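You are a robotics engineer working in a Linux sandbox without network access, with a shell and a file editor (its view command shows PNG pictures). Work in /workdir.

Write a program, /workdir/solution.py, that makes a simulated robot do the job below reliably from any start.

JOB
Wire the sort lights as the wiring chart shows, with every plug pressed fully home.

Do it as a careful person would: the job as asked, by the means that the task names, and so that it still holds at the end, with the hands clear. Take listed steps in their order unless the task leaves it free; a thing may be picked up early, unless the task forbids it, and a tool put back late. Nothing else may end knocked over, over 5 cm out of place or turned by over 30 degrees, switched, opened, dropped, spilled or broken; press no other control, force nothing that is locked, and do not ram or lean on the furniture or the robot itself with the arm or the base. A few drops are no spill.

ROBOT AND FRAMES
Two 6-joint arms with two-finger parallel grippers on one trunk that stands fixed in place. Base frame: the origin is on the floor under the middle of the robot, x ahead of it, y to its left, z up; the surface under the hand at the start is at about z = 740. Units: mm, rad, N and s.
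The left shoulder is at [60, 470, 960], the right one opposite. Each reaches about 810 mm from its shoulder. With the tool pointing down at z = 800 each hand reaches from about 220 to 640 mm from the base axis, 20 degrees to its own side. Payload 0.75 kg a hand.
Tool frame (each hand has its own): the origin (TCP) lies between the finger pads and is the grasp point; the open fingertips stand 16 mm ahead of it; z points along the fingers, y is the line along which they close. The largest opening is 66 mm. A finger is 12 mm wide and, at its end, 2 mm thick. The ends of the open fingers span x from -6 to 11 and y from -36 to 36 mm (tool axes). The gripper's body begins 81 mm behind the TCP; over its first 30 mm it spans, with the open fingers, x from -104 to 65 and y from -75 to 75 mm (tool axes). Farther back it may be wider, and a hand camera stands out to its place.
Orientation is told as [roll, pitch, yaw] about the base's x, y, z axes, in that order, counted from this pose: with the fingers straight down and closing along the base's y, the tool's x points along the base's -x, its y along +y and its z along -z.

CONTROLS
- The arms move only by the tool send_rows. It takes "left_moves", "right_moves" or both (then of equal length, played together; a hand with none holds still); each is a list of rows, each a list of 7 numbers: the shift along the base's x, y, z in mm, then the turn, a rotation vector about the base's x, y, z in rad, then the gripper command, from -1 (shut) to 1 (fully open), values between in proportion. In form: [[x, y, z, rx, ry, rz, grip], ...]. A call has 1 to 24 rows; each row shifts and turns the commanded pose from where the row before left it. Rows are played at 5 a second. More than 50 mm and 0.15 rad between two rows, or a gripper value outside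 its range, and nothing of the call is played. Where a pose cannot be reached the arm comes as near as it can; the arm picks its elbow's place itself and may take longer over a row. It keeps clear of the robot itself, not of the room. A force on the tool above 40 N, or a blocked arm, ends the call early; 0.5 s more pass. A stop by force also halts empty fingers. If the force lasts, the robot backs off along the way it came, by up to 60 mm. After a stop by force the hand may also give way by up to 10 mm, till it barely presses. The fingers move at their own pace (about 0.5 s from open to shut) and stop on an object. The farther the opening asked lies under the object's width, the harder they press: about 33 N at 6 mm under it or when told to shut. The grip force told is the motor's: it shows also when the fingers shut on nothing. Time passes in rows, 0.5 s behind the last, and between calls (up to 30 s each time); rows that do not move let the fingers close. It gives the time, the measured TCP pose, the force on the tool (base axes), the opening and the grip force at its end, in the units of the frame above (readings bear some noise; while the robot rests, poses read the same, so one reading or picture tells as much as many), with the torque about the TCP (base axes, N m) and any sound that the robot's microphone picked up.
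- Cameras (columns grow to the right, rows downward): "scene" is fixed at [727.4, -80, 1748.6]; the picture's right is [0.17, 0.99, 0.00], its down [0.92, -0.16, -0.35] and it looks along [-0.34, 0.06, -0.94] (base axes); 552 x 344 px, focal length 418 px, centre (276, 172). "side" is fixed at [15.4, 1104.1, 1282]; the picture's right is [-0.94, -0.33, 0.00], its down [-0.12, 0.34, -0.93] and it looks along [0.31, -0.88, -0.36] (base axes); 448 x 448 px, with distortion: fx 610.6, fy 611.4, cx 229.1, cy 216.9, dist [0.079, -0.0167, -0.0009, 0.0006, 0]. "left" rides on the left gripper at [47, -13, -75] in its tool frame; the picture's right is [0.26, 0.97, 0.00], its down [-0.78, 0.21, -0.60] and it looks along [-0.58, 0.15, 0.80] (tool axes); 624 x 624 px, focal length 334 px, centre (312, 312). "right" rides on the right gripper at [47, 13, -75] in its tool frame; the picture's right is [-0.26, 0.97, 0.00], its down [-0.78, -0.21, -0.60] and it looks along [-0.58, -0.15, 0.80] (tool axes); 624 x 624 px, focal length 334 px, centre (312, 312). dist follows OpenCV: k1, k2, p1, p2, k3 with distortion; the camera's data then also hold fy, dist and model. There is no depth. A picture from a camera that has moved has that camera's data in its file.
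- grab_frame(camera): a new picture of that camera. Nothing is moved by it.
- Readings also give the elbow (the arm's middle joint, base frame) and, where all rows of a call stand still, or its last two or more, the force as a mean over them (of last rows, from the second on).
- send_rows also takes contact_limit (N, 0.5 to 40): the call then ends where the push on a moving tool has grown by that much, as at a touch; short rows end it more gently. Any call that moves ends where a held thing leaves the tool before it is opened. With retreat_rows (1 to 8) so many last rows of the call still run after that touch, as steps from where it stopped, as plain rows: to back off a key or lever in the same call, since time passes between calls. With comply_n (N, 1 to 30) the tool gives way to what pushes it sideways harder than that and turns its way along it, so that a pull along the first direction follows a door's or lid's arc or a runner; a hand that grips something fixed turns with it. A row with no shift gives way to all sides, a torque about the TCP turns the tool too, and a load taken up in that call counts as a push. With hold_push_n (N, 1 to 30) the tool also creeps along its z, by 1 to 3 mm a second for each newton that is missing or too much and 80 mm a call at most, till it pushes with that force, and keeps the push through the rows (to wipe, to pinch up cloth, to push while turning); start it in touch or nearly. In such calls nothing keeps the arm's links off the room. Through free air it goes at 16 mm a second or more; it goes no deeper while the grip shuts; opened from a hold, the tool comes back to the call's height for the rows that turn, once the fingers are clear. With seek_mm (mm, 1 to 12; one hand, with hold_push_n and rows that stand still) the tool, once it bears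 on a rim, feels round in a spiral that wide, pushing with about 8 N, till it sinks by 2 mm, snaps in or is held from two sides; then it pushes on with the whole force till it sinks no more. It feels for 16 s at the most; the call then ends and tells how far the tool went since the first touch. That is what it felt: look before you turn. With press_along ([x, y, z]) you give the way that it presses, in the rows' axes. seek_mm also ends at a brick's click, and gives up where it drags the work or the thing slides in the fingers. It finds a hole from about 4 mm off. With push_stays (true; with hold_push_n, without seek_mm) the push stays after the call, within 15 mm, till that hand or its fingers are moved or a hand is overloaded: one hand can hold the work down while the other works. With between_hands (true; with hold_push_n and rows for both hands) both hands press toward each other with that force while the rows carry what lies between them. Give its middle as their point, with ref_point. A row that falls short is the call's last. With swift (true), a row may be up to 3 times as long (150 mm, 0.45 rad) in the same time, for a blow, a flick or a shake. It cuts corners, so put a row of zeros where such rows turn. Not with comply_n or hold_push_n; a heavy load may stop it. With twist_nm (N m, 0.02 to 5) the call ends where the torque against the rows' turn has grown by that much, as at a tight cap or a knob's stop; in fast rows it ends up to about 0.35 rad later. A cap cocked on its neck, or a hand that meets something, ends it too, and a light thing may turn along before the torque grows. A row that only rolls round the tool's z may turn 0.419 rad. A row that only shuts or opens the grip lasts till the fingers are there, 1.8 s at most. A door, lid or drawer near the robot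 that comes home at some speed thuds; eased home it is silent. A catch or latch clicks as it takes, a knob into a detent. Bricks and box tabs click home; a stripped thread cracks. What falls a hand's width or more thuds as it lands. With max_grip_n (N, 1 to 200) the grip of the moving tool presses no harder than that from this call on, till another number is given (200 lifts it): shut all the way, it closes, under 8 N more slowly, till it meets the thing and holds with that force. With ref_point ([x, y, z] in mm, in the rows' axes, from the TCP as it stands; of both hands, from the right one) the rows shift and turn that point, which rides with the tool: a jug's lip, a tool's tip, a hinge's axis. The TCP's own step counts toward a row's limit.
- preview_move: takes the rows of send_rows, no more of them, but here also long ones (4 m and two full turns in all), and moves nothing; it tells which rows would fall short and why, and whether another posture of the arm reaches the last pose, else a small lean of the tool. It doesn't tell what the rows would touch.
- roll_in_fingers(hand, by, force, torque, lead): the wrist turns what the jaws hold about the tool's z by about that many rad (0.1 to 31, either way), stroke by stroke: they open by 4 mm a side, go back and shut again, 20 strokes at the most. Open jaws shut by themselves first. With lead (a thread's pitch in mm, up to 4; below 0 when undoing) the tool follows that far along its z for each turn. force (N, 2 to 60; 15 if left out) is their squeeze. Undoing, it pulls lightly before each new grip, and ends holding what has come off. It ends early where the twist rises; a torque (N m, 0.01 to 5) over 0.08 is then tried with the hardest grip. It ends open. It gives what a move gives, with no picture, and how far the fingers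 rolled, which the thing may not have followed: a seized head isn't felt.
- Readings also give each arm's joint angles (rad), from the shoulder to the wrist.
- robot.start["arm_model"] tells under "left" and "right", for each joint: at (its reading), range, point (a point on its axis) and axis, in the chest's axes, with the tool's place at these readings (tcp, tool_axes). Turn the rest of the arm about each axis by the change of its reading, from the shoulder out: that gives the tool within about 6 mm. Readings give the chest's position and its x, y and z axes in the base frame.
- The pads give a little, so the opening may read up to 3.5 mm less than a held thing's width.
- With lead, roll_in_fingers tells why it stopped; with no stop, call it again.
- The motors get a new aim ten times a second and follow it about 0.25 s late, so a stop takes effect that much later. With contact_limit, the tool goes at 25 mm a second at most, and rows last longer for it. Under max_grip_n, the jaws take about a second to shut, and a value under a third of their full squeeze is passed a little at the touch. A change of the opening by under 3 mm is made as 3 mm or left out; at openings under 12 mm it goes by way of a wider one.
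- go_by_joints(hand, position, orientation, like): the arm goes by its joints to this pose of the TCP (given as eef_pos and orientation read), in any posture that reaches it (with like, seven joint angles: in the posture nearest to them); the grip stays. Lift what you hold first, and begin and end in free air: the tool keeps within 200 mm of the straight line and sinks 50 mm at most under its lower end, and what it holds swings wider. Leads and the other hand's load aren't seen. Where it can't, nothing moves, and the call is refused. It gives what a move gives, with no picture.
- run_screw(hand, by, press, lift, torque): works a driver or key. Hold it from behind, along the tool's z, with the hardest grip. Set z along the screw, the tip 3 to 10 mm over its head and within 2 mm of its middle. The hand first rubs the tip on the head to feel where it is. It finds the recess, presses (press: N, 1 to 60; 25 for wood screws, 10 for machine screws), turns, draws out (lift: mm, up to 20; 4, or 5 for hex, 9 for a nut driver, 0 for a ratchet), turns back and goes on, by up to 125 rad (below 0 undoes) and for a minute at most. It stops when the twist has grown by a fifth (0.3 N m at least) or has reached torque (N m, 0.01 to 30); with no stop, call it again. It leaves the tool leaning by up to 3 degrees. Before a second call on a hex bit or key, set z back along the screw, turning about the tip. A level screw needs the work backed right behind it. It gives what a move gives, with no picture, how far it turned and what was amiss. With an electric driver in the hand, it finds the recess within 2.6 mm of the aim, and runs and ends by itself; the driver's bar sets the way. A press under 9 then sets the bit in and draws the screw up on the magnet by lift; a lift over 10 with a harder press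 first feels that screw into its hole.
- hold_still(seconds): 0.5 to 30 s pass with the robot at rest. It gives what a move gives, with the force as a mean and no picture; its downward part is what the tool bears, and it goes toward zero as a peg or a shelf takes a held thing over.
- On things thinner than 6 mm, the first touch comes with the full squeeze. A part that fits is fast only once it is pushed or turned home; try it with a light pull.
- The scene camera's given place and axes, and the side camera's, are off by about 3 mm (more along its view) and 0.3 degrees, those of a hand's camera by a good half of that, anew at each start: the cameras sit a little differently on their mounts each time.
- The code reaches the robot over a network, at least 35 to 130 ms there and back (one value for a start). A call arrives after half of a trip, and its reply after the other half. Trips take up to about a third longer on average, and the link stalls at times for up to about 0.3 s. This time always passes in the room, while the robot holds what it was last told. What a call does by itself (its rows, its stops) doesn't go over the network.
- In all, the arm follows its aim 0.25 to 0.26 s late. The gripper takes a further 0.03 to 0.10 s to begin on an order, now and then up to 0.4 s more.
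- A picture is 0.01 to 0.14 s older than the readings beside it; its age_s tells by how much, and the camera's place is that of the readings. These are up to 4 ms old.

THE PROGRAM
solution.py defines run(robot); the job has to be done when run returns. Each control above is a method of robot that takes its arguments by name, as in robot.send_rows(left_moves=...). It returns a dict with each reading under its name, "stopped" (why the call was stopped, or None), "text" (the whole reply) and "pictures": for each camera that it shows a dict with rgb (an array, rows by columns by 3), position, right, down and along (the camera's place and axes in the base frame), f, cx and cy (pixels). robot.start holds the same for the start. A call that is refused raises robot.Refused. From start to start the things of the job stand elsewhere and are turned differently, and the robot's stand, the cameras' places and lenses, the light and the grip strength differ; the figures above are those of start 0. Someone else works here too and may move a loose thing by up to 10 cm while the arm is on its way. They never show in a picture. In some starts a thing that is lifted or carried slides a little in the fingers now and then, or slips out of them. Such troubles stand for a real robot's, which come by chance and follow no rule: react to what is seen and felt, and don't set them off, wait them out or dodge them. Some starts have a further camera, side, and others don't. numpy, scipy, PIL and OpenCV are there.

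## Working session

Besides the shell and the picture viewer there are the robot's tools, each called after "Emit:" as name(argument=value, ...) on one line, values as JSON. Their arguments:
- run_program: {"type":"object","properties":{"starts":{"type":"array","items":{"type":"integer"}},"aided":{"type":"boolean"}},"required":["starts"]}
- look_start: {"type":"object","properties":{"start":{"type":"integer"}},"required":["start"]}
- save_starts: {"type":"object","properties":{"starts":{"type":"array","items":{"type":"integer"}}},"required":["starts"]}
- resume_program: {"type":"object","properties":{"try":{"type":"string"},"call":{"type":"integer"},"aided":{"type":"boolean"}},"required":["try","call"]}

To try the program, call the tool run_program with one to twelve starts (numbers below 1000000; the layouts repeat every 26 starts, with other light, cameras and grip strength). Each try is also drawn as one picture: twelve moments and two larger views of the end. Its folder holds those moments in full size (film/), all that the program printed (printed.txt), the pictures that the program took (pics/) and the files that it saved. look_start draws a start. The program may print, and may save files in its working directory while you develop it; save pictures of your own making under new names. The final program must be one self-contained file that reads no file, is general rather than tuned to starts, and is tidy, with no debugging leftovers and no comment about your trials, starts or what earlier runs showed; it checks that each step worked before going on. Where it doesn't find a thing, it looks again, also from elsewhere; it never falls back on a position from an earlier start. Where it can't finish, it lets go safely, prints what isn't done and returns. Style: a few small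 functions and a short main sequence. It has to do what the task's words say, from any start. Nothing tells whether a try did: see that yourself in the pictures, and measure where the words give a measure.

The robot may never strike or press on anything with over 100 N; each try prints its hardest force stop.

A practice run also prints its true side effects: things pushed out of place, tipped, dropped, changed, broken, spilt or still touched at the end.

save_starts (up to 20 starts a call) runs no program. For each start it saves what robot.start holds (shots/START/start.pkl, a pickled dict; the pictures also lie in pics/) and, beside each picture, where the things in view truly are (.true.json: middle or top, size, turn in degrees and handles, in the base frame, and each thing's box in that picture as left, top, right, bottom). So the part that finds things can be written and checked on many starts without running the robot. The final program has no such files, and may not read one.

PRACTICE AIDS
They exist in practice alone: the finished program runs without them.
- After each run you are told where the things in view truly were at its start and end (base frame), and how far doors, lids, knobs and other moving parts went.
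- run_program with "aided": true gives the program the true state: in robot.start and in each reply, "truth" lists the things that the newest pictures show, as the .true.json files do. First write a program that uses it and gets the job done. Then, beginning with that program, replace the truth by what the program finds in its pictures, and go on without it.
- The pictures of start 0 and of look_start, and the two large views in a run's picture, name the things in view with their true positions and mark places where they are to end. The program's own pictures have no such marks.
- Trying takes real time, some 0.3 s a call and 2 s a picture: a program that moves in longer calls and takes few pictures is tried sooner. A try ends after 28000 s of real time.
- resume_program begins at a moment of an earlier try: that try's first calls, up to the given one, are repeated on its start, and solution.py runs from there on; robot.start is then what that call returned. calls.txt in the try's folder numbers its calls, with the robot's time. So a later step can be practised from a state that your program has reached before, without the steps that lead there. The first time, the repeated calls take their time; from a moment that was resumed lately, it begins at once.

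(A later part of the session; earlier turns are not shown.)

View /workdir/dev/a.png

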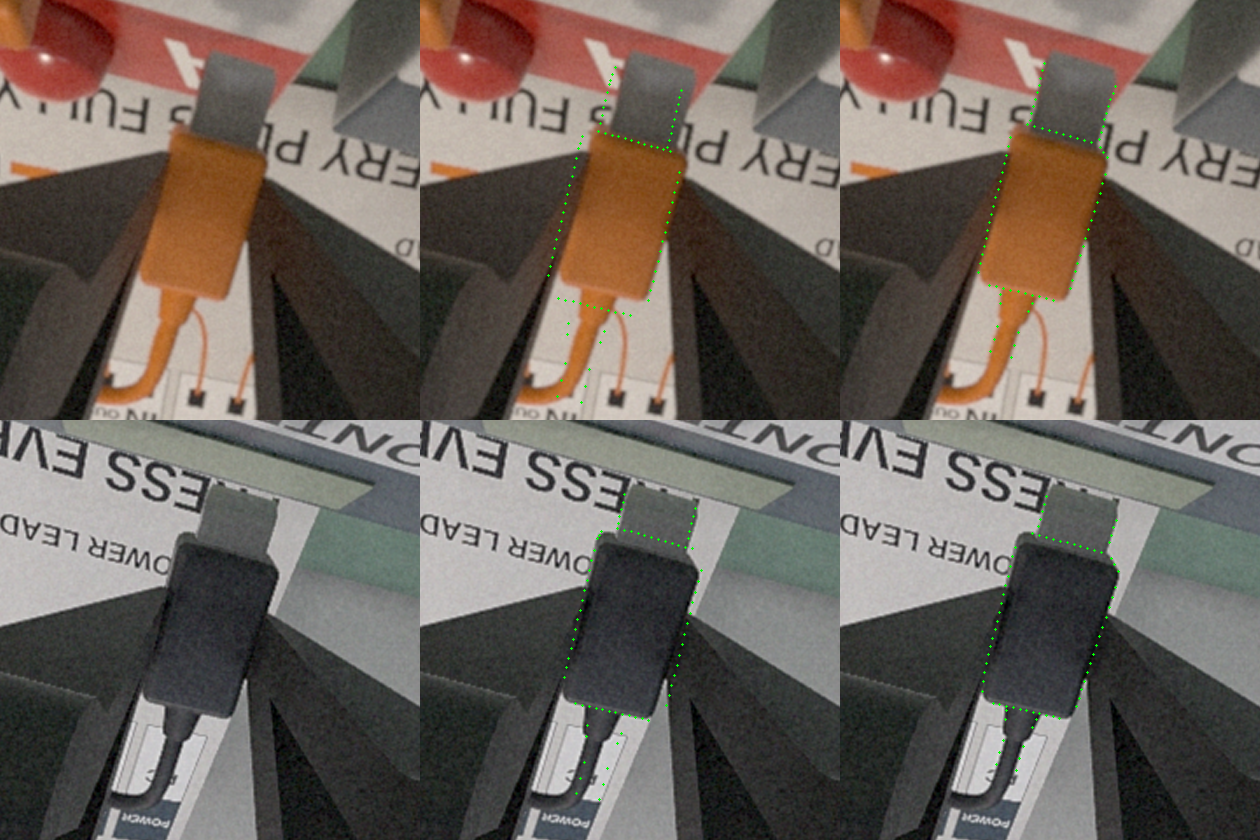

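Emit:
run_program(starts=[128,130,131,132,133,134])

```text
start 128: the program ran to its end; ended at 1075 s after 891 calls; force stops 0; side effects: none; picture: runs/040_start128/film.png
truly, at the start (base frame, mm): power lead middle [328.0, 264.0, 743.0]; power plug middle [427.0, 298.0, 746.0], turned -86.0 degrees; power plug middle [432.0, 246.0, 746.0], turned -85.0 degrees; scanner lead middle [343.0, 63.0, 743.0]; scanner plug middle [447.0, 76.0, 746.0], turned -97.0 degrees; scanner plug middle [441.0, 24.0, 746.0], turned -97.0 degrees; link lead middle [341.0, 421.0, 743.0]; link plug middle [448.0, 433.0, 747.0], turned -97.0 degrees; link plug middle [442.0, 381.0, 747.0], turned -97.0 degrees; link lead middle [341.0, 156.0, 743.0]; link plug middle [447.0, 175.0, 747.0], turned -94.0 degrees; link plug middle [444.0, 123.0, 747.0], turned -94.0 degrees; link lead middle [315.0, -29.0, 743.0]; link plug middle [421.0, -44.0, 747.0], turned -112.0 degrees; link plug middle [402.0, -92.0, 747.0], turned -112.0 degrees; link lead middle [315.0, -204.0, 743.0]
truly, at the end (base frame, mm): power lead middle [549.0, 310.0, 810.0]; power plug middle [555.0, 242.0, 796.0], turned 90.0 degrees; power plug middle [555.0, 420.0, 796.0], turned -2.0 degrees; scanner lead middle [568.0, 258.0, 874.0]; scanner plug middle [555.0, 192.0, 797.0], turned 90.0 degrees; scanner plug middle [555.0, 330.0, 797.0], turned -91.0 degrees; link lead middle [536.0, 60.0, 808.0]; link plug middle [555.0, 142.0, 794.0], turned 90.0 degrees; link plug middle [555.0, 72.0, 794.0], turned 90.0 degrees; link lead middle [555.0, -54.0, 831.0]; link plug middle [555.0, -26.0, 794.0], turned 90.0 degrees; link plug middle [555.0, 28.0, 794.0], turned 89.0 degrees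; link lead middle [575.0, -50.0, 828.0]; link plug middle [555.0, -124.0, 794.0], turned -90.0 degrees; link plug middle [555.0, -70.0, 794.0], turned 90.0 degrees; link lead middle [570.0, -143.0, 844.0]
CONTROLLER OUT - A IN: this hand cannot bring the plug to its socket as it holds it
All leads are wired and their plugs are home.

start 130: the program ran to its end; ended at 1263 s after 1012 calls; force stops 0; side effects: none; picture: runs/040_start130/film.png
truly, at the start (base frame, mm): power lead middle [345.0, 251.0, 743.0]; power plug middle [450.0, 263.0, 746.0], turned -98.0 degrees; power plug middle [443.0, 211.0, 746.0], turned -98.0 degrees; scanner lead middle [327.0, -27.0, 743.0]; scanner plug middle [425.0, 13.0, 746.0], turned -82.0 degrees; scanner plug middle [432.0, -39.0, 746.0], turned -82.0 degrees; link lead middle [302.0, 339.0, 743.0]; link plug middle [408.0, 353.0, 747.0], turned -96.0 degrees; link plug middle [403.0, 302.0, 747.0], turned -96.0 degrees; link lead middle [323.0, 94.0, 743.0]; link plug middle [420.0, 139.0, 747.0], turned -79.0 degrees; link plug middle [430.0, 88.0, 747.0], turned -79.0 degrees; link lead middle [288.0, -156.0, 745.0]; link plug middle [379.0, -95.0, 747.0], turned -70.0 degrees; link plug middle [395.0, -153.0, 750.0], turned -72.0 degrees; link lead middle [366.0, -184.0, 743.0]
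truly, at the end (base frame, mm): power lead middle [526.0, 291.0, 861.0]; power plug middle [555.0, 370.0, 796.0], turned -89.0 degrees; power plug middle [555.0, 192.0, 796.0], turned 92.0 degrees; scanner lead middle [557.0, 176.0, 817.0]; scanner plug middle [555.0, 142.0, 797.0], turned 89.0 degrees; scanner plug middle [555.0, 280.0, 797.0], turned -91.0 degrees; link lead middle [528.0, 20.0, 803.0]; link plug middle [555.0, 92.0, 794.0], turned 90.0 degrees; link plug middle [555.0, 22.0, 794.0], turned 89.0 degrees; link lead middle [545.0, -1.0, 806.0]; link plug middle [555.0, -76.0, 794.0], turned -90.0 degrees; link plug middle [555.0, -22.0, 794.0], turned 90.0 degrees; link lead middle [604.0, -155.0, 816.0]; link plug middle [555.0, -120.0, 794.0], turned 91.0 degrees; link plug middle [555.0, -174.0, 794.0], turned 90.0 degrees; link lead middle [561.0, -192.0, 822.0]
B OUT - C IN: the plug sits badly in the fingers
B OUT - C IN: this hand cannot bring the plug to its socket as it holds it
B OUT - C IN: this hand cannot bring the plug to its socket as it holds it
B OUT - C IN: the plug sits badly in the fingers
A OUT - B IN: this hand cannot bring the plug to its socket as it holds it
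CONTROLLER OUT - A IN: this hand cannot bring the plug to its socket as it holds it
CONTROLLER OUT - A IN: this hand cannot bring the plug to its socket as it holds it
All leads are wired and their plugs are home.

start 131: the program ran to its end; ended at 1034 s after 875 calls; force stops 0; side effects: none; picture: runs/040_start131/film.png
truly, at the start (base frame, mm): power lead middle [326.0, 208.0, 743.0]; power plug middle [429.0, 230.0, 746.0], turned -92.0 degrees; power plug middle [428.0, 178.0, 746.0], turned -92.0 degrees; scanner lead middle [266.0, -38.0, 743.0]; scanner plug middle [341.0, 36.0, 747.0], turned -59.0 degrees; scanner plug middle [367.0, -9.0, 746.0], turned -60.0 degrees; link lead middle [303.0, 370.0, 743.0]; link plug middle [404.0, 333.0, 747.0], turned -124.0 degrees; link plug middle [375.0, 290.0, 747.0], turned -124.0 degrees; link lead middle [310.0, 43.0, 743.0]; link plug middle [407.0, 91.0, 747.0], turned -77.0 degrees; link plug middle [418.0, 40.0, 747.0], turned -77.0 degrees; link lead middle [246.0, -187.0, 743.0]; link plug middle [321.0, -110.0, 747.0], turned -58.0 degrees; link plug middle [349.0, -154.0, 747.0], turned -58.0 degrees; link lead middle [321.0, -250.0, 743.0]
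truly, at the end (base frame, mm): power lead middle [501.0, 267.0, 814.0]; power plug middle [505.0, 370.0, 796.0], turned 179.0 degrees; power plug middle [505.0, 192.0, 796.0], turned 88.0 degrees; scanner lead middle [533.0, 207.0, 863.0]; scanner plug middle [505.0, 142.0, 797.0], turned 90.0 degrees; scanner plug middle [505.0, 280.0, 797.0], turned -91.0 degrees; link lead middle [561.0, 52.0, 834.0]; link plug middle [505.0, 22.0, 794.0], turned 90.0 degrees; link plug middle [505.0, 92.0, 794.0], turned -90.0 degrees; link lead middle [488.0, -30.0, 796.0]; link plug middle [504.0, -77.0, 794.0], turned -90.0 degrees; link plug middle [505.0, -22.0, 794.0], turned 90.0 degrees; link lead middle [556.0, -153.0, 807.0]; link plug middle [505.0, -174.0, 794.0], turned -90.0 degrees; link plug middle [505.0, -120.0, 794.0], turned 90.0 degrees; link lead middle [500.0, -191.0, 821.0]
A OUT - B IN: this hand cannot bring the plug to its socket as it holds it
POWER DC - CONTROLLER DC: this hand cannot bring the plug to its socket as it holds it
All leads are wired and their plugs are home.

start 132: the program ran to its end; ended at 1378 s after 1208 calls; force stops 1, the hardest at 40 N; side effects: none; picture: runs/040_start132/film.png
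truly, at the start (base frame, mm): power lead middle [346.0, 219.0, 743.0]; power plug middle [440.0, 267.0, 746.0], turned -77.0 degrees; power plug middle [452.0, 216.0, 746.0], turned -77.0 degrees; scanner lead middle [342.0, 43.0, 743.0]; scanner plug middle [439.0, 84.0, 746.0], turned -81.0 degrees; scanner plug middle [446.0, 33.0, 746.0], turned -81.0 degrees; link lead middle [271.0, 313.0, 743.0]; link plug middle [378.0, 328.0, 747.0], turned -96.0 degrees; link plug middle [372.0, 276.0, 747.0], turned -96.0 degrees; link lead middle [373.0, 140.0, 743.0]; link plug middle [474.0, 176.0, 747.0], turned -84.0 degrees; link plug middle [479.0, 124.0, 747.0], turned -84.0 degrees; link lead middle [359.0, -106.0, 743.0]; link plug middle [452.0, -51.0, 747.0], turned -73.0 degrees; link plug middle [467.0, -101.0, 747.0], turned -73.0 degrees; link lead middle [353.0, -242.0, 743.0]
truly, at the end (base frame, mm): power lead middle [529.0, 311.0, 797.0]; power plug middle [555.0, 242.0, 796.0], turned 89.0 degrees; power plug middle [555.0, 419.0, 797.0], turned -2.0 degrees; scanner lead middle [533.0, 282.0, 860.0]; scanner plug middle [555.0, 193.0, 797.0], turned 90.0 degrees; scanner plug middle [555.0, 330.0, 797.0], turned 91.0 degrees; link lead middle [537.0, 84.0, 795.0]; link plug middle [555.0, 72.0, 794.0], turned 90.0 degrees; link plug middle [555.0, 142.0, 794.0], turned -90.0 degrees; link lead middle [533.0, -23.0, 881.0]; link plug middle [555.0, 28.0, 794.0], turned 89.0 degrees; link plug middle [555.0, -26.0, 794.0], turned -89.0 degrees; link lead middle [543.0, -49.0, 812.0]; link plug middle [555.0, -70.0, 794.0], turned 90.0 degrees; link plug middle [555.0, -124.0, 794.0], turned 91.0 degrees; link lead middle [549.0, -140.0, 825.0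]
B OUT - C IN: this hand cannot bring the plug to its socket as it holds it
CONTROLLER OUT - A IN: this hand cannot bring the plug to its socket as it holds it
CONTROLLER OUT - A IN: this hand cannot bring the plug to its socket as it holds it
SCANNER DATA: the plug in SCANNER DATA is hidden from near by
SCANNER DATA: this hand cannot bring the plug to its socket as it holds it
All leads are wired and their plugs are home.

start 133: the program ran to its end; ended at 1244 s after 1041 calls; force stops 1, the hardest at 43 N; side effects: none; picture: runs/040_start133/film.png
truly, at the start (base frame, mm): power lead middle [291.0, 275.0, 744.0]; power plug middle [388.0, 320.0, 746.0], turned -79.0 degrees; power plug middle [395.0, 268.0, 747.0], turned -77.0 degrees; scanner lead middle [321.0, 68.0, 743.0]; scanner plug middle [424.0, 49.0, 746.0], turned -115.0 degrees; scanner plug middle [402.0, 1.0, 746.0], turned -115.0 degrees; link lead middle [296.0, 407.0, 743.0]; link plug middle [397.0, 444.0, 747.0], turned -84.0 degrees; link plug middle [403.0, 392.0, 747.0], turned -84.0 degrees; link lead middle [327.0, 226.0, 743.0]; link plug middle [427.0, 186.0, 747.0], turned -125.0 degrees; link plug middle [396.0, 144.0, 747.0], turned -125.0 degrees; link lead middle [266.0, -60.0, 743.0]; link plug middle [372.0, -77.0, 747.0], turned -113.0 degrees; link plug middle [351.0, -125.0, 747.0], turned -113.0 degrees; link lead middle [272.0, -185.0, 743.0]
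truly, at the end (base frame, mm): power lead middle [510.0, 307.0, 815.0]; power plug middle [505.0, 420.0, 796.0], turned 180.0 degrees; power plug middle [505.0, 242.0, 796.0], turned 89.0 degrees; scanner lead middle [470.0, 232.0, 821.0]; scanner plug middle [505.0, 192.0, 797.0], turned 89.0 degrees; scanner plug middle [505.0, 330.0, 797.0], turned -90.0 degrees; link lead middle [481.0, -78.0, 879.0]; link plug middle [505.0, -124.0, 794.0], turned -90.0 degrees; link plug middle [505.0, -70.0, 794.0], turned 91.0 degrees; link lead middle [488.0, 57.0, 814.0]; link plug middle [505.0, 142.0, 794.0], turned 90.0 degrees; link plug middle [505.0, 72.0, 794.0], turned 90.0 degrees; link lead middle [550.0, 18.0, 875.0]; link plug middle [505.0, -26.0, 794.0], turned 90.0 degrees; link plug middle [505.0, 28.0, 794.0], turned 90.0 degrees; link lead middle [546.0, -159.0, 855.0]
B OUT - C IN: no link lead is found
D OUT - BUZZER IN: the plug does not find the socket BUZZER IN
pressing in BUZZER IN: stopped in row 2 (right hand): the force on the tool passed its limit at 43 N (the readings are from after the stop); the commanded pose is now the measured one
B OUT - C IN: this hand cannot bring the plug to its socket as it holds it
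All leads are wired and their plugs are home.

start 134: the program ran to its end; ended at 3336 s after 2780 calls; force stops 3, the hardest at 60 N; side effects: none; picture: runs/040_start134/film.png
truly, at the start (base frame, mm): power lead middle [356.0, 331.0, 743.0]; power plug middle [461.0, 340.0, 746.0], turned -99.0 degrees; power plug middle [453.0, 289.0, 746.0], turned -99.0 degrees; scanner lead middle [327.0, 60.0, 743.0]; scanner plug middle [403.0, 132.0, 746.0], turned -60.0 degrees; scanner plug middle [429.0, 87.0, 746.0], turned -60.0 degrees; link lead middle [326.0, 438.0, 743.0]; link plug middle [433.0, 449.0, 747.0], turned -98.0 degrees; link plug middle [425.0, 398.0, 747.0], turned -98.0 degrees; link lead middle [376.0, 168.0, 743.0]; link plug middle [470.0, 218.0, 747.0], turned -73.0 degrees; link plug middle [485.0, 168.0, 747.0], turned -73.0 degrees; link lead middle [328.0, -38.0, 744.0]; link plug middle [427.0, 5.0, 747.0], turned -81.0 degrees; link plug middle [435.0, -47.0, 747.0], turned -81.0 degrees; link lead middle [264.0, -78.0, 743.0]
truly, at the end (base frame, mm): power lead middle [545.0, 360.0, 813.0]; power plug middle [555.0, 470.0, 796.0], turned 177.0 degrees; power plug middle [555.0, 292.0, 796.0], turned 88.0 degrees; scanner lead middle [581.0, 309.0, 865.0]; scanner plug middle [555.0, 243.0, 797.0], turned 89.0 degrees; scanner plug middle [555.0, 380.0, 797.0], turned -92.0 degrees; link lead middle [600.0, 78.0, 861.0]; link plug middle [555.0, 78.0, 794.0], turned 89.0 degrees; link plug middle [555.0, 25.0, 794.0], turned 90.0 degrees; link lead middle [536.0, -200.0, 826.0]; link plug middle [555.0, -282.0, 794.0], turned -89.0 degrees; link plug middle [555.0, -215.0, 794.0], turned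 90.0 degrees; link lead middle [540.0, 151.0, 800.0]; link plug middle [555.0, 122.0, 794.0], turned 90.0 degrees; link plug middle [555.0, 193.0, 794.0], turned 90.0 degrees; link lead middle [540.0, -125.0, 816.0]
pose is now the measured one
CONTROLLER OUT - A IN: this hand cannot bring the plug to its socket as it holds it
CONTROLLER OUT - A IN: this hand cannot bring the plug to its socket as it holds it
CONTROLLER OUT - A IN: no link lead is found
B OUT - C IN: this hand cannot bring the plug to its socket as it holds it
B OUT - C IN: this hand cannot bring the plug to its socket as it holds it
B OUT - C IN: the arm has not arrived
B OUT - C IN: the arm has not arrived
B OUT - C IN: the arm has not arrived
B OUT - C IN: the arm has not arrived
B OUT - C IN: the plug does not find the socket B OUT
pressing in C IN: stopped in row 2 (right hand): the held thing left the tool; the commanded pose is now the measured one
B OUT - C IN: the plug does not find the socket B OUT
CONTROLLER OUT - A IN: this hand cannot bring the plug to its socket as it holds it
CONTROLLER OUT - A IN: this hand cannot bring the plug to its socket as it holds it
CONTROLLER OUT - A IN: this hand cannot bring the plug to its socket as it holds it
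CONTROLLER OUT - A IN: this hand cannot bring the plug to its socket as it holds it
CONTROLLER OUT - A IN: this hand cannot bring the plug to its socket as it holds it
CONTROLLER OUT - A IN: this hand cannot bring the plug to its socket as it holds it
CONTROLLER OUT - A IN: this hand cannot bring the plug to its socket as it holds it
CONTROLLER OUT - A IN: this hand cannot bring the plug to its socket as it holds it
CONTROLLER OUT - A IN: this hand cannot bring the plug to its socket as it holds it
CONTROLLER OUT - A IN: this hand cannot bring the plug to its socket as it holds it
CONTROLLER OUT - A IN: this hand cannot bring the plug to its socket as it holds it
CONTROLLER OUT - A IN: this hand cannot bring the plug to its socket as it holds it
CONTROLLER OUT - A IN: this hand cannot bring the plug to its socket as it holds it
CONTROLLER OUT - A IN: this hand cannot bring the plug to its socket as it holds it
CONTROLLER OUT - A IN: this hand cannot bring the plug to its socket as it holds it
CONTROLLER OUT - A IN: this hand cannot bring the plug to its socket as it holds it
CONTROLLER OUT - A IN: this hand cannot bring the plug to its socket as it holds it
CONTROLLER OUT - A IN: this hand cannot bring the plug to its socket as it holds it
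CONTROLLER OUT - A IN: this hand cannot bring the plug to its socket as it holds it
CONTROLLER OUT - A IN: this hand cannot bring the plug to its socket as it holds it
All leads are wired and their plugs are home.
```

```bash
cd /workdir && ls && ls dev && wc -l dev/w_*.py && python3 dev/t_land.py 040
```

```text
dev
dev_v1
dev_v2
dev_v3
dev_v4
dev_v5
dev_v6
dev_v7
dev_v8
pics
runs
shots
solution.py
start0
__pycache__
a.png
b.png
ba.pkl
base.py
build.py
c.png
c0.py
cal.pkl
cal0.py
cal1.py
dev_err.py
devlog.py
e1.py
e2.py
e3.py
ed.py
exp.py
k.py
kin.py
m0.png
m1.png
m2.png
mont.py
near2.npy
ortho.py
p.py
plot.py
pm.py
reg.pkl
replay.py
resume.txt
rowfit0.py
s.sh
st2.py
st3.py
st4.py
st5.py
st6.py
st7.py
st8.py
t_c.py
t_cal.py
t_chart.py
t_col.py
t_cr.py
t_df.py
t_flip.py
t_h.py
t_h2.py
t_held.py
t_hp.py
t_keep.py
t_land.py
t_lay.py
t_len.py
t_m.py
t_mer.py
t_near.py
t_near2.py
t_pr.py
t_q.py
t_reach.py
t_rec.py
t_reg.py
t_row.py
t_sc.py
t_sc2.py
t_smoke.py
t_spot.py
t_spot2.py
t_stand.py
t_v.py
t_z.py
v.py
w_arm.py
w_cell.py
w_eye.py
w_job.py
w_plug.py
  312 dev/w_arm.py
  193 dev/w_cell.py
  242 dev/w_eye.py
  801 dev/w_job.py
  249 dev/w_plug.py
 1797 total
040 44 ok 0.70
   before [128. 157. 164. 179. 187. 220.]
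   dy [-68. -31.   1.  21.  51.  67.]
   head [ 4. 12. 20. 35. 44. 63.]
   pitch [ 0.  2.  5.  8. 15. 20.]
   roll [ 0.  2.  8. 68. 90. 92.]
   looks [1. 1. 1. 1. 4. 5.]
```

```bash
cd /workdir && sed -n 1,330p dev/w_job.py
```

```text
from w_cell import *

# ---------------------------------------------------------------------------------------------------------------------
# Finding the plug that is to be seated next

# Where a lead's loose plug is looked for: distance before the row, aside from the seated one, and least merit.
SEARCH = ((100, 0, 1.5), (110, 120, 1.5), (110, -120, 1.5), (210, 0, 0.5), (70, 50, 0.5), (70, -50, 0.5),
          (130, 190, 0), (130, -190, 0))


def measured(cell, seen):
    """The full pose of a spotted plug, from a closer look if need be; None if it is no plug."""
    plug = fit_lying([seen.view], seen)
    if plug.score < 0.6 or np.linalg.norm(plug.middle() - plug.view.place) > 330:
        again = [each for each in cell.look_for_plugs(patch(seen.middle(), 40, 40), 210)
                 if each.kind == seen.kind and same_place(each, seen, 20)]
        plug = max((fit_lying([each.view], each) for each in again), key=SCORE, default=None)
    if plug is None or plug.score < 0.45:
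        cell.loose = apart_from(cell.loose, [seen], 8)
        return None
    return plug


def fellows(cell, plug):
    """The other loose plugs of the same kind."""
    return [other for other in apart_from(cell.loose, [plug]) if other.kind == plug.kind]


def cord_end(cell, plug):
    """Where a plug's cord is seen to lead: 1 onto the units, -1 to another loose plug, 0 out of sight."""
    path = trace_cord(plug.view, plug)
    for other in fellows(cell, plug):
        near = np.linalg.norm(plug.view.on_plane(path, BENCH + 7) - other.middle(), axis=1) < 8
        if near.argmax() > max(25, len(path) - 9):
            return -1
    return int(plug.view.on_plane(path, TOP)[:, 0].max() > cell.survey.state[0] + FRONT + 4)


def partner_of(cell, plug):
    """The loose plug that lies abreast of this one, and so most likely belongs to its lead; or None."""
    def mismatch(other):
        along, aside, _ = (other.middle() - plug.middle()) @ plug.level_axes()
        return abs(along) + 0.2 * abs(aside) + 100 * np.linalg.norm(other.axes[:2, 0] - plug.axes[:2, 0])

    return min((other for other in fellows(cell, plug) if mismatch(other) < 70), key=mismatch, default=None)


def find_lead(cell, kind, names):
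    """The plugs of the loose lead of this kind that lies nearest to these sockets."""
    def known():
        return sorted((plug for plug in cell.loose if plug.kind == kind), key=lambda plug: abs(plug.middle()[1] - y))

    y = np.mean([cell.socket(name)[1] for name in names])
    half_done = sum(KINDS[name] == kind for name in cell.seated) % 2
    for attempt in range(7):
        if not known() or attempt == 3:
            cell.sweep()
            continue
        nearest = known()[0]
        middle = (nearest.middle() + (partner_of(cell, nearest) or nearest).middle()) / 2
        found = cell.look_for_plugs(patch(middle - 30 * X, 70, 70), 230)
        cell.loose = [plug for plug in cell.loose if not (half_done and plug in found and cord_end(cell, plug) > 0)]
        left = known()
        if left and left[0] in found:
            plugs = [measured(cell, plug) for plug in left if plug in found and same_place(plug, left[0], 75)]
            if any(plugs):
                return [plug for plug in plugs if plug]
    raise Lost(f'no {kind} lead is found')


def in_disorder(cell):
    """Whether more link plugs have come or gone than the lead in work accounts for."""
    now, before = ([plug for plug in plugs if plug.kind == 'link'] for plugs in (cell.loose, cell.untouched))
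    return len(apart_from(now, before) + apart_from(before, now)) > 2


def find_free_end(cell, kind, name):
    """The loose plug of the lead that sits in this socket; among leads that have moved, only a plain case counts."""
    def merit(plug):
        if kind != 'link':
            return 2 + plug.score
        expected = same_place(plug, cell.expected, 30) and plug.axes[:, 0] @ cell.expected.axes[:, 0] > 0.7
        unmoved, paired = any(same_place(plug, old, 8) for old in cell.untouched), partner_of(cell, plug) is not None
        return 2 * cord_end(cell, plug) - plug.axes[0, 0] + 2 * expected - 4 * unmoved - paired

    likely, y = cell.expected.middle() + 15 * X, cell.socket(name)[1]
    elsewhere = [(cell.bench(before, y + aside), least) for before, aside, least in SEARCH]
    for middle, least in ((likely, 1.5), *elsewhere, (likely, -0.9)):
        found = [plug for plug in cell.look_for_plugs(patch(middle, 90, 100), 270, 0.2 * X - Z)
                 if plug.kind == kind and np.linalg.norm(plug.middle() - cell.socket(name)) < 340]
        least = 2.4 if in_disorder(cell) else least
        LOG('  merits', *[(round(merit(plug), 1), cord_end(cell, plug)) for plug in found], 'least', least)  # DEV
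        for seen in sorted((plug for plug in found if merit(plug) > least), key=merit, reverse=True):
            plug = measured(cell, seen)
            if plug:
                cell.expected = plug
                return [plug]
    raise Lost(f'the other end of the lead in {name} is not found')


# ---------------------------------------------------------------------------------------------------------------------
# Planning a grasp, and the way from it to a socket

GRIP_BACK, GRIP_AHEAD = 20.0, 8.5  # the grip lies so far behind the body's front face, and so far ahead of the TCP
HOVER = 24.0  # height of the tip over a socket while the plug is measured
CORD_ASIDE = 50.0  # the cord of a held plug hangs so far to the inner side of the hand
UPRIGHT = np.c_[-Z, -Y, -X]  # the axes of a seated plug
TURNS = {'link': (0, 180), 'scanner': (0, 180), 'power': (0, -30, 30, -60, 60)}  # degrees at which a plug goes in
Grasp = namedtuple('Grasp', 'cost plug arm lean pose posture')


def held_pose(kind, lean, by_faces=False):
    """A plug in the fingers, leaning from their line toward the camera (degrees), held by its sides or its faces."""
    along = rot(np.radians(lean) * Y) @ Z
    wide = np.cross(along, -Y) if by_faces else -Y
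    return Plug(kind, GRIP_AHEAD * Z + GRIP_BACK * along, np.c_[along, wide, np.cross(along, wide)])


def edgewise(held):
    """Whether the fingers hold a plug by its broad faces."""
    return abs(held.axes[1, 1]) < 0.7


def crooked(arm, held):
    """Whether the fingers have caught a plug by its corners."""
    return arm.opening > BODY[held.kind][1] - 0.2


def holds(arm):
    """Whether the shut fingers still have their plug."""
    return arm.opening > 9


def tool_for(held, place, axes):
    """The tool pose that puts a held plug at this place, with these axes."""
    R = axes @ held.axes.T
    return place - R @ held.place, R


def drawn_back(pose, back, up=0):
    """A tool pose moved back along the fingers, and up."""
    p, R = pose
    return p - back * R[:, 2] + up * Z, R


def grasp_pose(plug, lean, skew):
    """The tool pose in which the fingers close level on a lying plug, turned from its line by skew (degrees)."""
    along = rot(np.radians(skew) * Z) @ plug.axes[:, 0]
    level, place = unit(np.cross(Z, along)), plug.at(-GRIP_BACK * X) + GRIP_BACK * along
    return tool_for(held_pose(plug.kind, lean), place, np.c_[along, level, np.cross(along, level)])


def seated_pose(cell, name, turn):
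    """Place and axes of a plug that is home in this socket, turned by so many degrees."""
    return cell.socket(name), rot((cell.survey.state[3] + np.radians(turn)) * Z) @ UPRIGHT


def free_room(cell, places):
    """How far these places are from the other loose plugs and from the cords behind them."""
    clutter = np.array([other.at(-back * X) for other in cell.untouched for back in range(0, 181, 30)] + [9999 * X])
    return min(np.linalg.norm((clutter - place)[:, :2], axis=1).min() for place in places)


def landing_place(cell, first, second):
    """A free place for the lead's other plug to come down."""
    def merit(y):
        room = free_room(cell, [cell.bench(before, y) for before in (230, 190, 150)])
        astray, inward = abs(y - a - np.clip(b - a, -100, 100) / 2), max(0, 110 - y * np.sign(b))
        return min(room, 75) - 0.25 * astray - 0.5 * inward

    a, b = cell.socket(first)[1], cell.socket(second)[1]
    return cell.bench(215, max(cell.before_row(a + np.arange(-110, 111, 10)), key=merit))


def lifting(arm, held, pose, whole):
    """The poses that raise a plug from the bench, or its whole lead."""
    p, R = pose
    ways = (-10 * R[:, 2], 0), (30 * unit(shoulder(arm.sign) - p), 1)
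    poses = [[(p + 60 * Z + way * (X + Y), rot(yaw * Z) @ R, cost + 4 * abs(yaw))
              for way, cost in ways for yaw in (0, -0.3, 0.3)]]
    if whole:
        poses.append([(np.r_[(p - back * R @ held.axes[:, 0])[:2], 1000], rot(angle * R[:, 1]) @ R,
                       abs(back - 40) / 40 + abs(angle - 0.25)) for back in (0, 40, 90) for angle in (-0.3, 0.25, 0.6)])
    return poses


def trailing(arm, landing, end):
    """The poses that let a hanging plug down at the landing place, and trail its cord toward the end pose."""
    (p, R), start = end, landing - 20 * X - CORD_ASIDE * arm.sign * Y
    stages = (start + 290 * Z, 1), (start + 240 * Z, 1), ((start + p) / 2 * (X + Y) + 10 * X + 940 * Z, 2)
    return [[(place - 50 * pitch * X, rot(yaw * Z) @ rot(pitch * Y) @ R, weight * (pitch + abs(yaw)))
             for pitch in (0, 0.35, 0.7) for yaw in (0, 0.5 * arm.sign)] for place, weight in stages]


def entries(cell, arm, held, names):
    """Cost, socket and turn of the ways in which this hand can push its plug home."""
    for name, turn in itertools.product(names, TURNS[held.kind]):
        home = tool_for(held, *seated_pose(cell, name, turn))
        strains = [strain(q) for q in arm.postures(*home) if roomy(q)]
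        if strains and cell.clearance(*home) > (3.5 if edgewise(held) else 2):
            outer = abs(cell.socket(name)[1]) > min(abs(cell.socket(other)[1]) for other in names)
            yield 1.5 * min(strains) + 2 * (1 - unit(home[1][:2, 2])[0]) + 1.5 * outer, name, turn


def plan_carry(cell, arm, held, pose, names, start=None):
    """Postures, socket, turn and landing place of the best way from the pose of a grasp to above a socket; or None."""
    whole = len(names) == 2
    for _, name, turn in sorted(entries(cell, arm, held, names)):
        hover = drawn_back(tool_for(held, *seated_pose(cell, name, turn)), 0, HOVER + SHELL[held.kind][0])
        landing = landing_place(cell, name, *set(names) - {name}) if whole else None
        poses = lifting(arm, held, pose, whole) + (trailing(arm, landing, hover) if whole else []) + [[(*hover, 0)]]
        _, keys = route(arm, [[(*pose, 0)]] + poses) if start is None else route(arm, poses, start)
        if keys:
            return keys, name, turn, landing
    return None


def crowding(plug):
    """How much of other leads lies where the fingers have to go."""
    clutter = np.maximum.reduce([lead_mask(plug.view, kind) for kind in BODY])
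    beside = [(a - GRIP_BACK, k * (BODY[plug.kind][1] / 2 + b), -4)
              for a in range(-9, 10, 3) for b in (6, 8, 10, 12) for k in (1, -1)]
    return float(sample(clutter, plug.view.project(plug.at(np.array(beside)))).mean())


def grasps(cell, plug, arm):
    """Every way for this arm to take a plug; ways that have failed cost more."""
    crowd, earlier = 12 * crowding(plug), [old for old in cell.tried if same_place(old.plug, plug, 12)]
    for lean, skew in itertools.product(range(44, 125, 4), (0, -12, 12)):
        pose = grasp_pose(plug, lean, skew)
        near = drawn_back(pose, 32, 6)
        room = min(cell.clearance(*pose), cell.clearance(*near))
        failed = sum(2 + 2 * (old.arm is arm and abs(lean - old.lean) < 7) for old in earlier)
        cost = crowd + failed + abs(skew) / 3 + ((lean - 56) / 10) ** 2 + 3 * ramp(room, 15, 3)
        for q in arm.postures(*pose) if room > 3 else []:
            if roomy(q) and arm.straight(q, *near):
                yield Grasp(cost + strain(q), plug, arm, lean, pose, q)


def plan_grasp(cell, plugs, names):
    """The grasp that leads best to one of the sockets or, failing that, lets the plug be laid elsewhere."""
    options = []
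    for plug, arm in itertools.product(plugs, cell.arms):
        for grasp in grasps(cell, plug, arm):
            held = held_pose(plug.kind, grasp.lean)
            options.append((grasp.cost + 12, grasp, None))
            options += [(grasp.cost + cost, grasp, held) for cost, *_ in sorted(entries(cell, arm, held, names))[:1]]
    for _, grasp, held in sorted(options, key=COST):
        if held is None or plan_carry(cell, grasp.arm, held, grasp.pose, names):
            return grasp
    raise Trouble('no hand can take the plug')

# ---------------------------------------------------------------------------------------------------------------------
# Taking a plug up, and laying it down

def found_again(view, plug):
    """The plug as a near view shows it, which may be some way from where it was expected."""
    found, span = fit_lying([plug.view, view], plug), np.arange(-60, 60, 1.5)
    if found.score < 0.62:
        spotted = spot_plugs(view, plug.kind, plug.middle()[0] + span, plug.middle()[1] + span)
        found = max([found] + [fit_lying([view], seen) for seen in spotted if same_place(seen, plug, 22)], key=SCORE)
    KEEP('near', view, plug=found, before=plug)  # DEV
    LOG('near', found.score, found.middle(), describe(found), 'was', plug.middle(), describe(plug))  # DEV
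    if found.score < 0.45 or not same_place(found, plug, 22) or unit(found.axes[:2, 0]) @ unit(plug.axes[:2, 0]) < 0.93:
        raise Trouble('the plug is not where it was seen')
    return found


def hemmed_in(cell, plug):
    """Whether a plug lies among the cords that hang from the units."""
    beside = np.array([(a, BODY[plug.kind][1] / 2 + b, 0) for a in range(-17, 8, 2) for b in (4, 6, 8, 10)])
    sides = plug.middle() + np.array([beside, beside * [1, -1, 1]]) @ plug.level_axes().T
    cords = sample(lead_mask(plug.view, 'link'), plug.view.project(sides)).mean(1).max()
    return cell.survey.state[0] - plug.middle()[0] < 80 and cords > 0.15


def come_near(cell, grasp, names):
    """Look at the plug from just above it, and amend the grasp by what that shows."""
    def cost(other):
        on_side = plug.kind != 'power' and abs(plug.axes[2, 1]) > 0.75
        useless = not any(entries(cell, arm, held_pose(plug.kind, other.lean, on_side), names))
        return other.cost + abs(other.lean - grasp.lean) / 5 + 5 * useless

    arm, opening = grasp.arm, BODY[grasp.plug.kind][1] + 18
    near = arm.solve(*drawn_back(grasp.pose, 32, 6), grasp.posture)
    high = arm.solve(*drawn_back(grasp.pose, 50, 45), grasp.posture)
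    cell.go(arm, near if high is None or np.abs(high - near).max() > 1 else high)
    arm.grip = opening / 33 - 1
    arm.travel(arm.swing(arm.q, near))
    if abs(arm.opening - opening) > 4:
        arm.set_opening(opening)
    plug = found_again(cell.picture(arm), grasp.plug)
    if len(names) == 1 and hemmed_in(cell, plug) and apart_from([plug], [old.plug for old in cell.tried[-6:]], 25):
        raise Lost('the plug lies among the cords of other leads')
    options = [other for other in grasps(cell, plug, arm) if arm.straight(arm.q, *drawn_back(other.pose, 22))]
    if not options:
        raise Trouble('the hand cannot take the plug as it lies')
    return min(options, key=cost)


def descend(arm, p, R):
    """Bring the open fingers down round a lying plug; one that lands on something else is spread to wipe it aside."""
    floor = BENCH - 16 * R[2, 2] + 6 * abs(R[2, 0])
    p = np.r_[p[:2], max(p[2], floor)]
    arm.line(p - 22 * R[:, 2], R, 8)
    arm.line(p - 12 * R[:, 2], R, 6)
    arm.settle(0 * Z, p - 9 * R[:, 2], R, 1.3, 3)
    try:
        arm.line(p - (1.5 if p[2] < floor + 1.5 else 0) * Z, R, 4)
    except Trouble as trouble:
        arm.set_opening(min(arm.opening + 30, 66))
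        LOG('SPREAD', arm.opening, arm.pose()[0] - p, arm.reply[arm.side + '_force'])  # DEV
        raise Trouble('the fingers do not come down beside the plug') from trouble


def pick(cell, grasp, names):
    """Take a plug, and tell how it sits in the fingers."""
    arm, (_, width, thickness) = grasp.arm, BODY[grasp.plug.kind]
    try:
        grasp = come_near(cell, grasp, names)
    finally:
        cell.tried.append(grasp)
    descend(arm, *grasp.pose)
    p, R = arm.pose()
    arm.set_opening(0)
    taken = grasp.plug.carried(-R.T @ p, R.T)
    lean = np.degrees(np.arctan2(taken.axes[0, 0], taken.axes[2, 0]))
    LOG('picked', arm.opening, arm.reply[arm.side + '_grip_force'], taken.place, grasp.lean, np.degrees(np.arcsin(taken.axes[1, 0])), lean)  # DEV
    if not thickness - 3.5 < arm.opening < np.hypot(width, thickness) + 2:
        raise Trouble('the fingers do not hold the plug')
```

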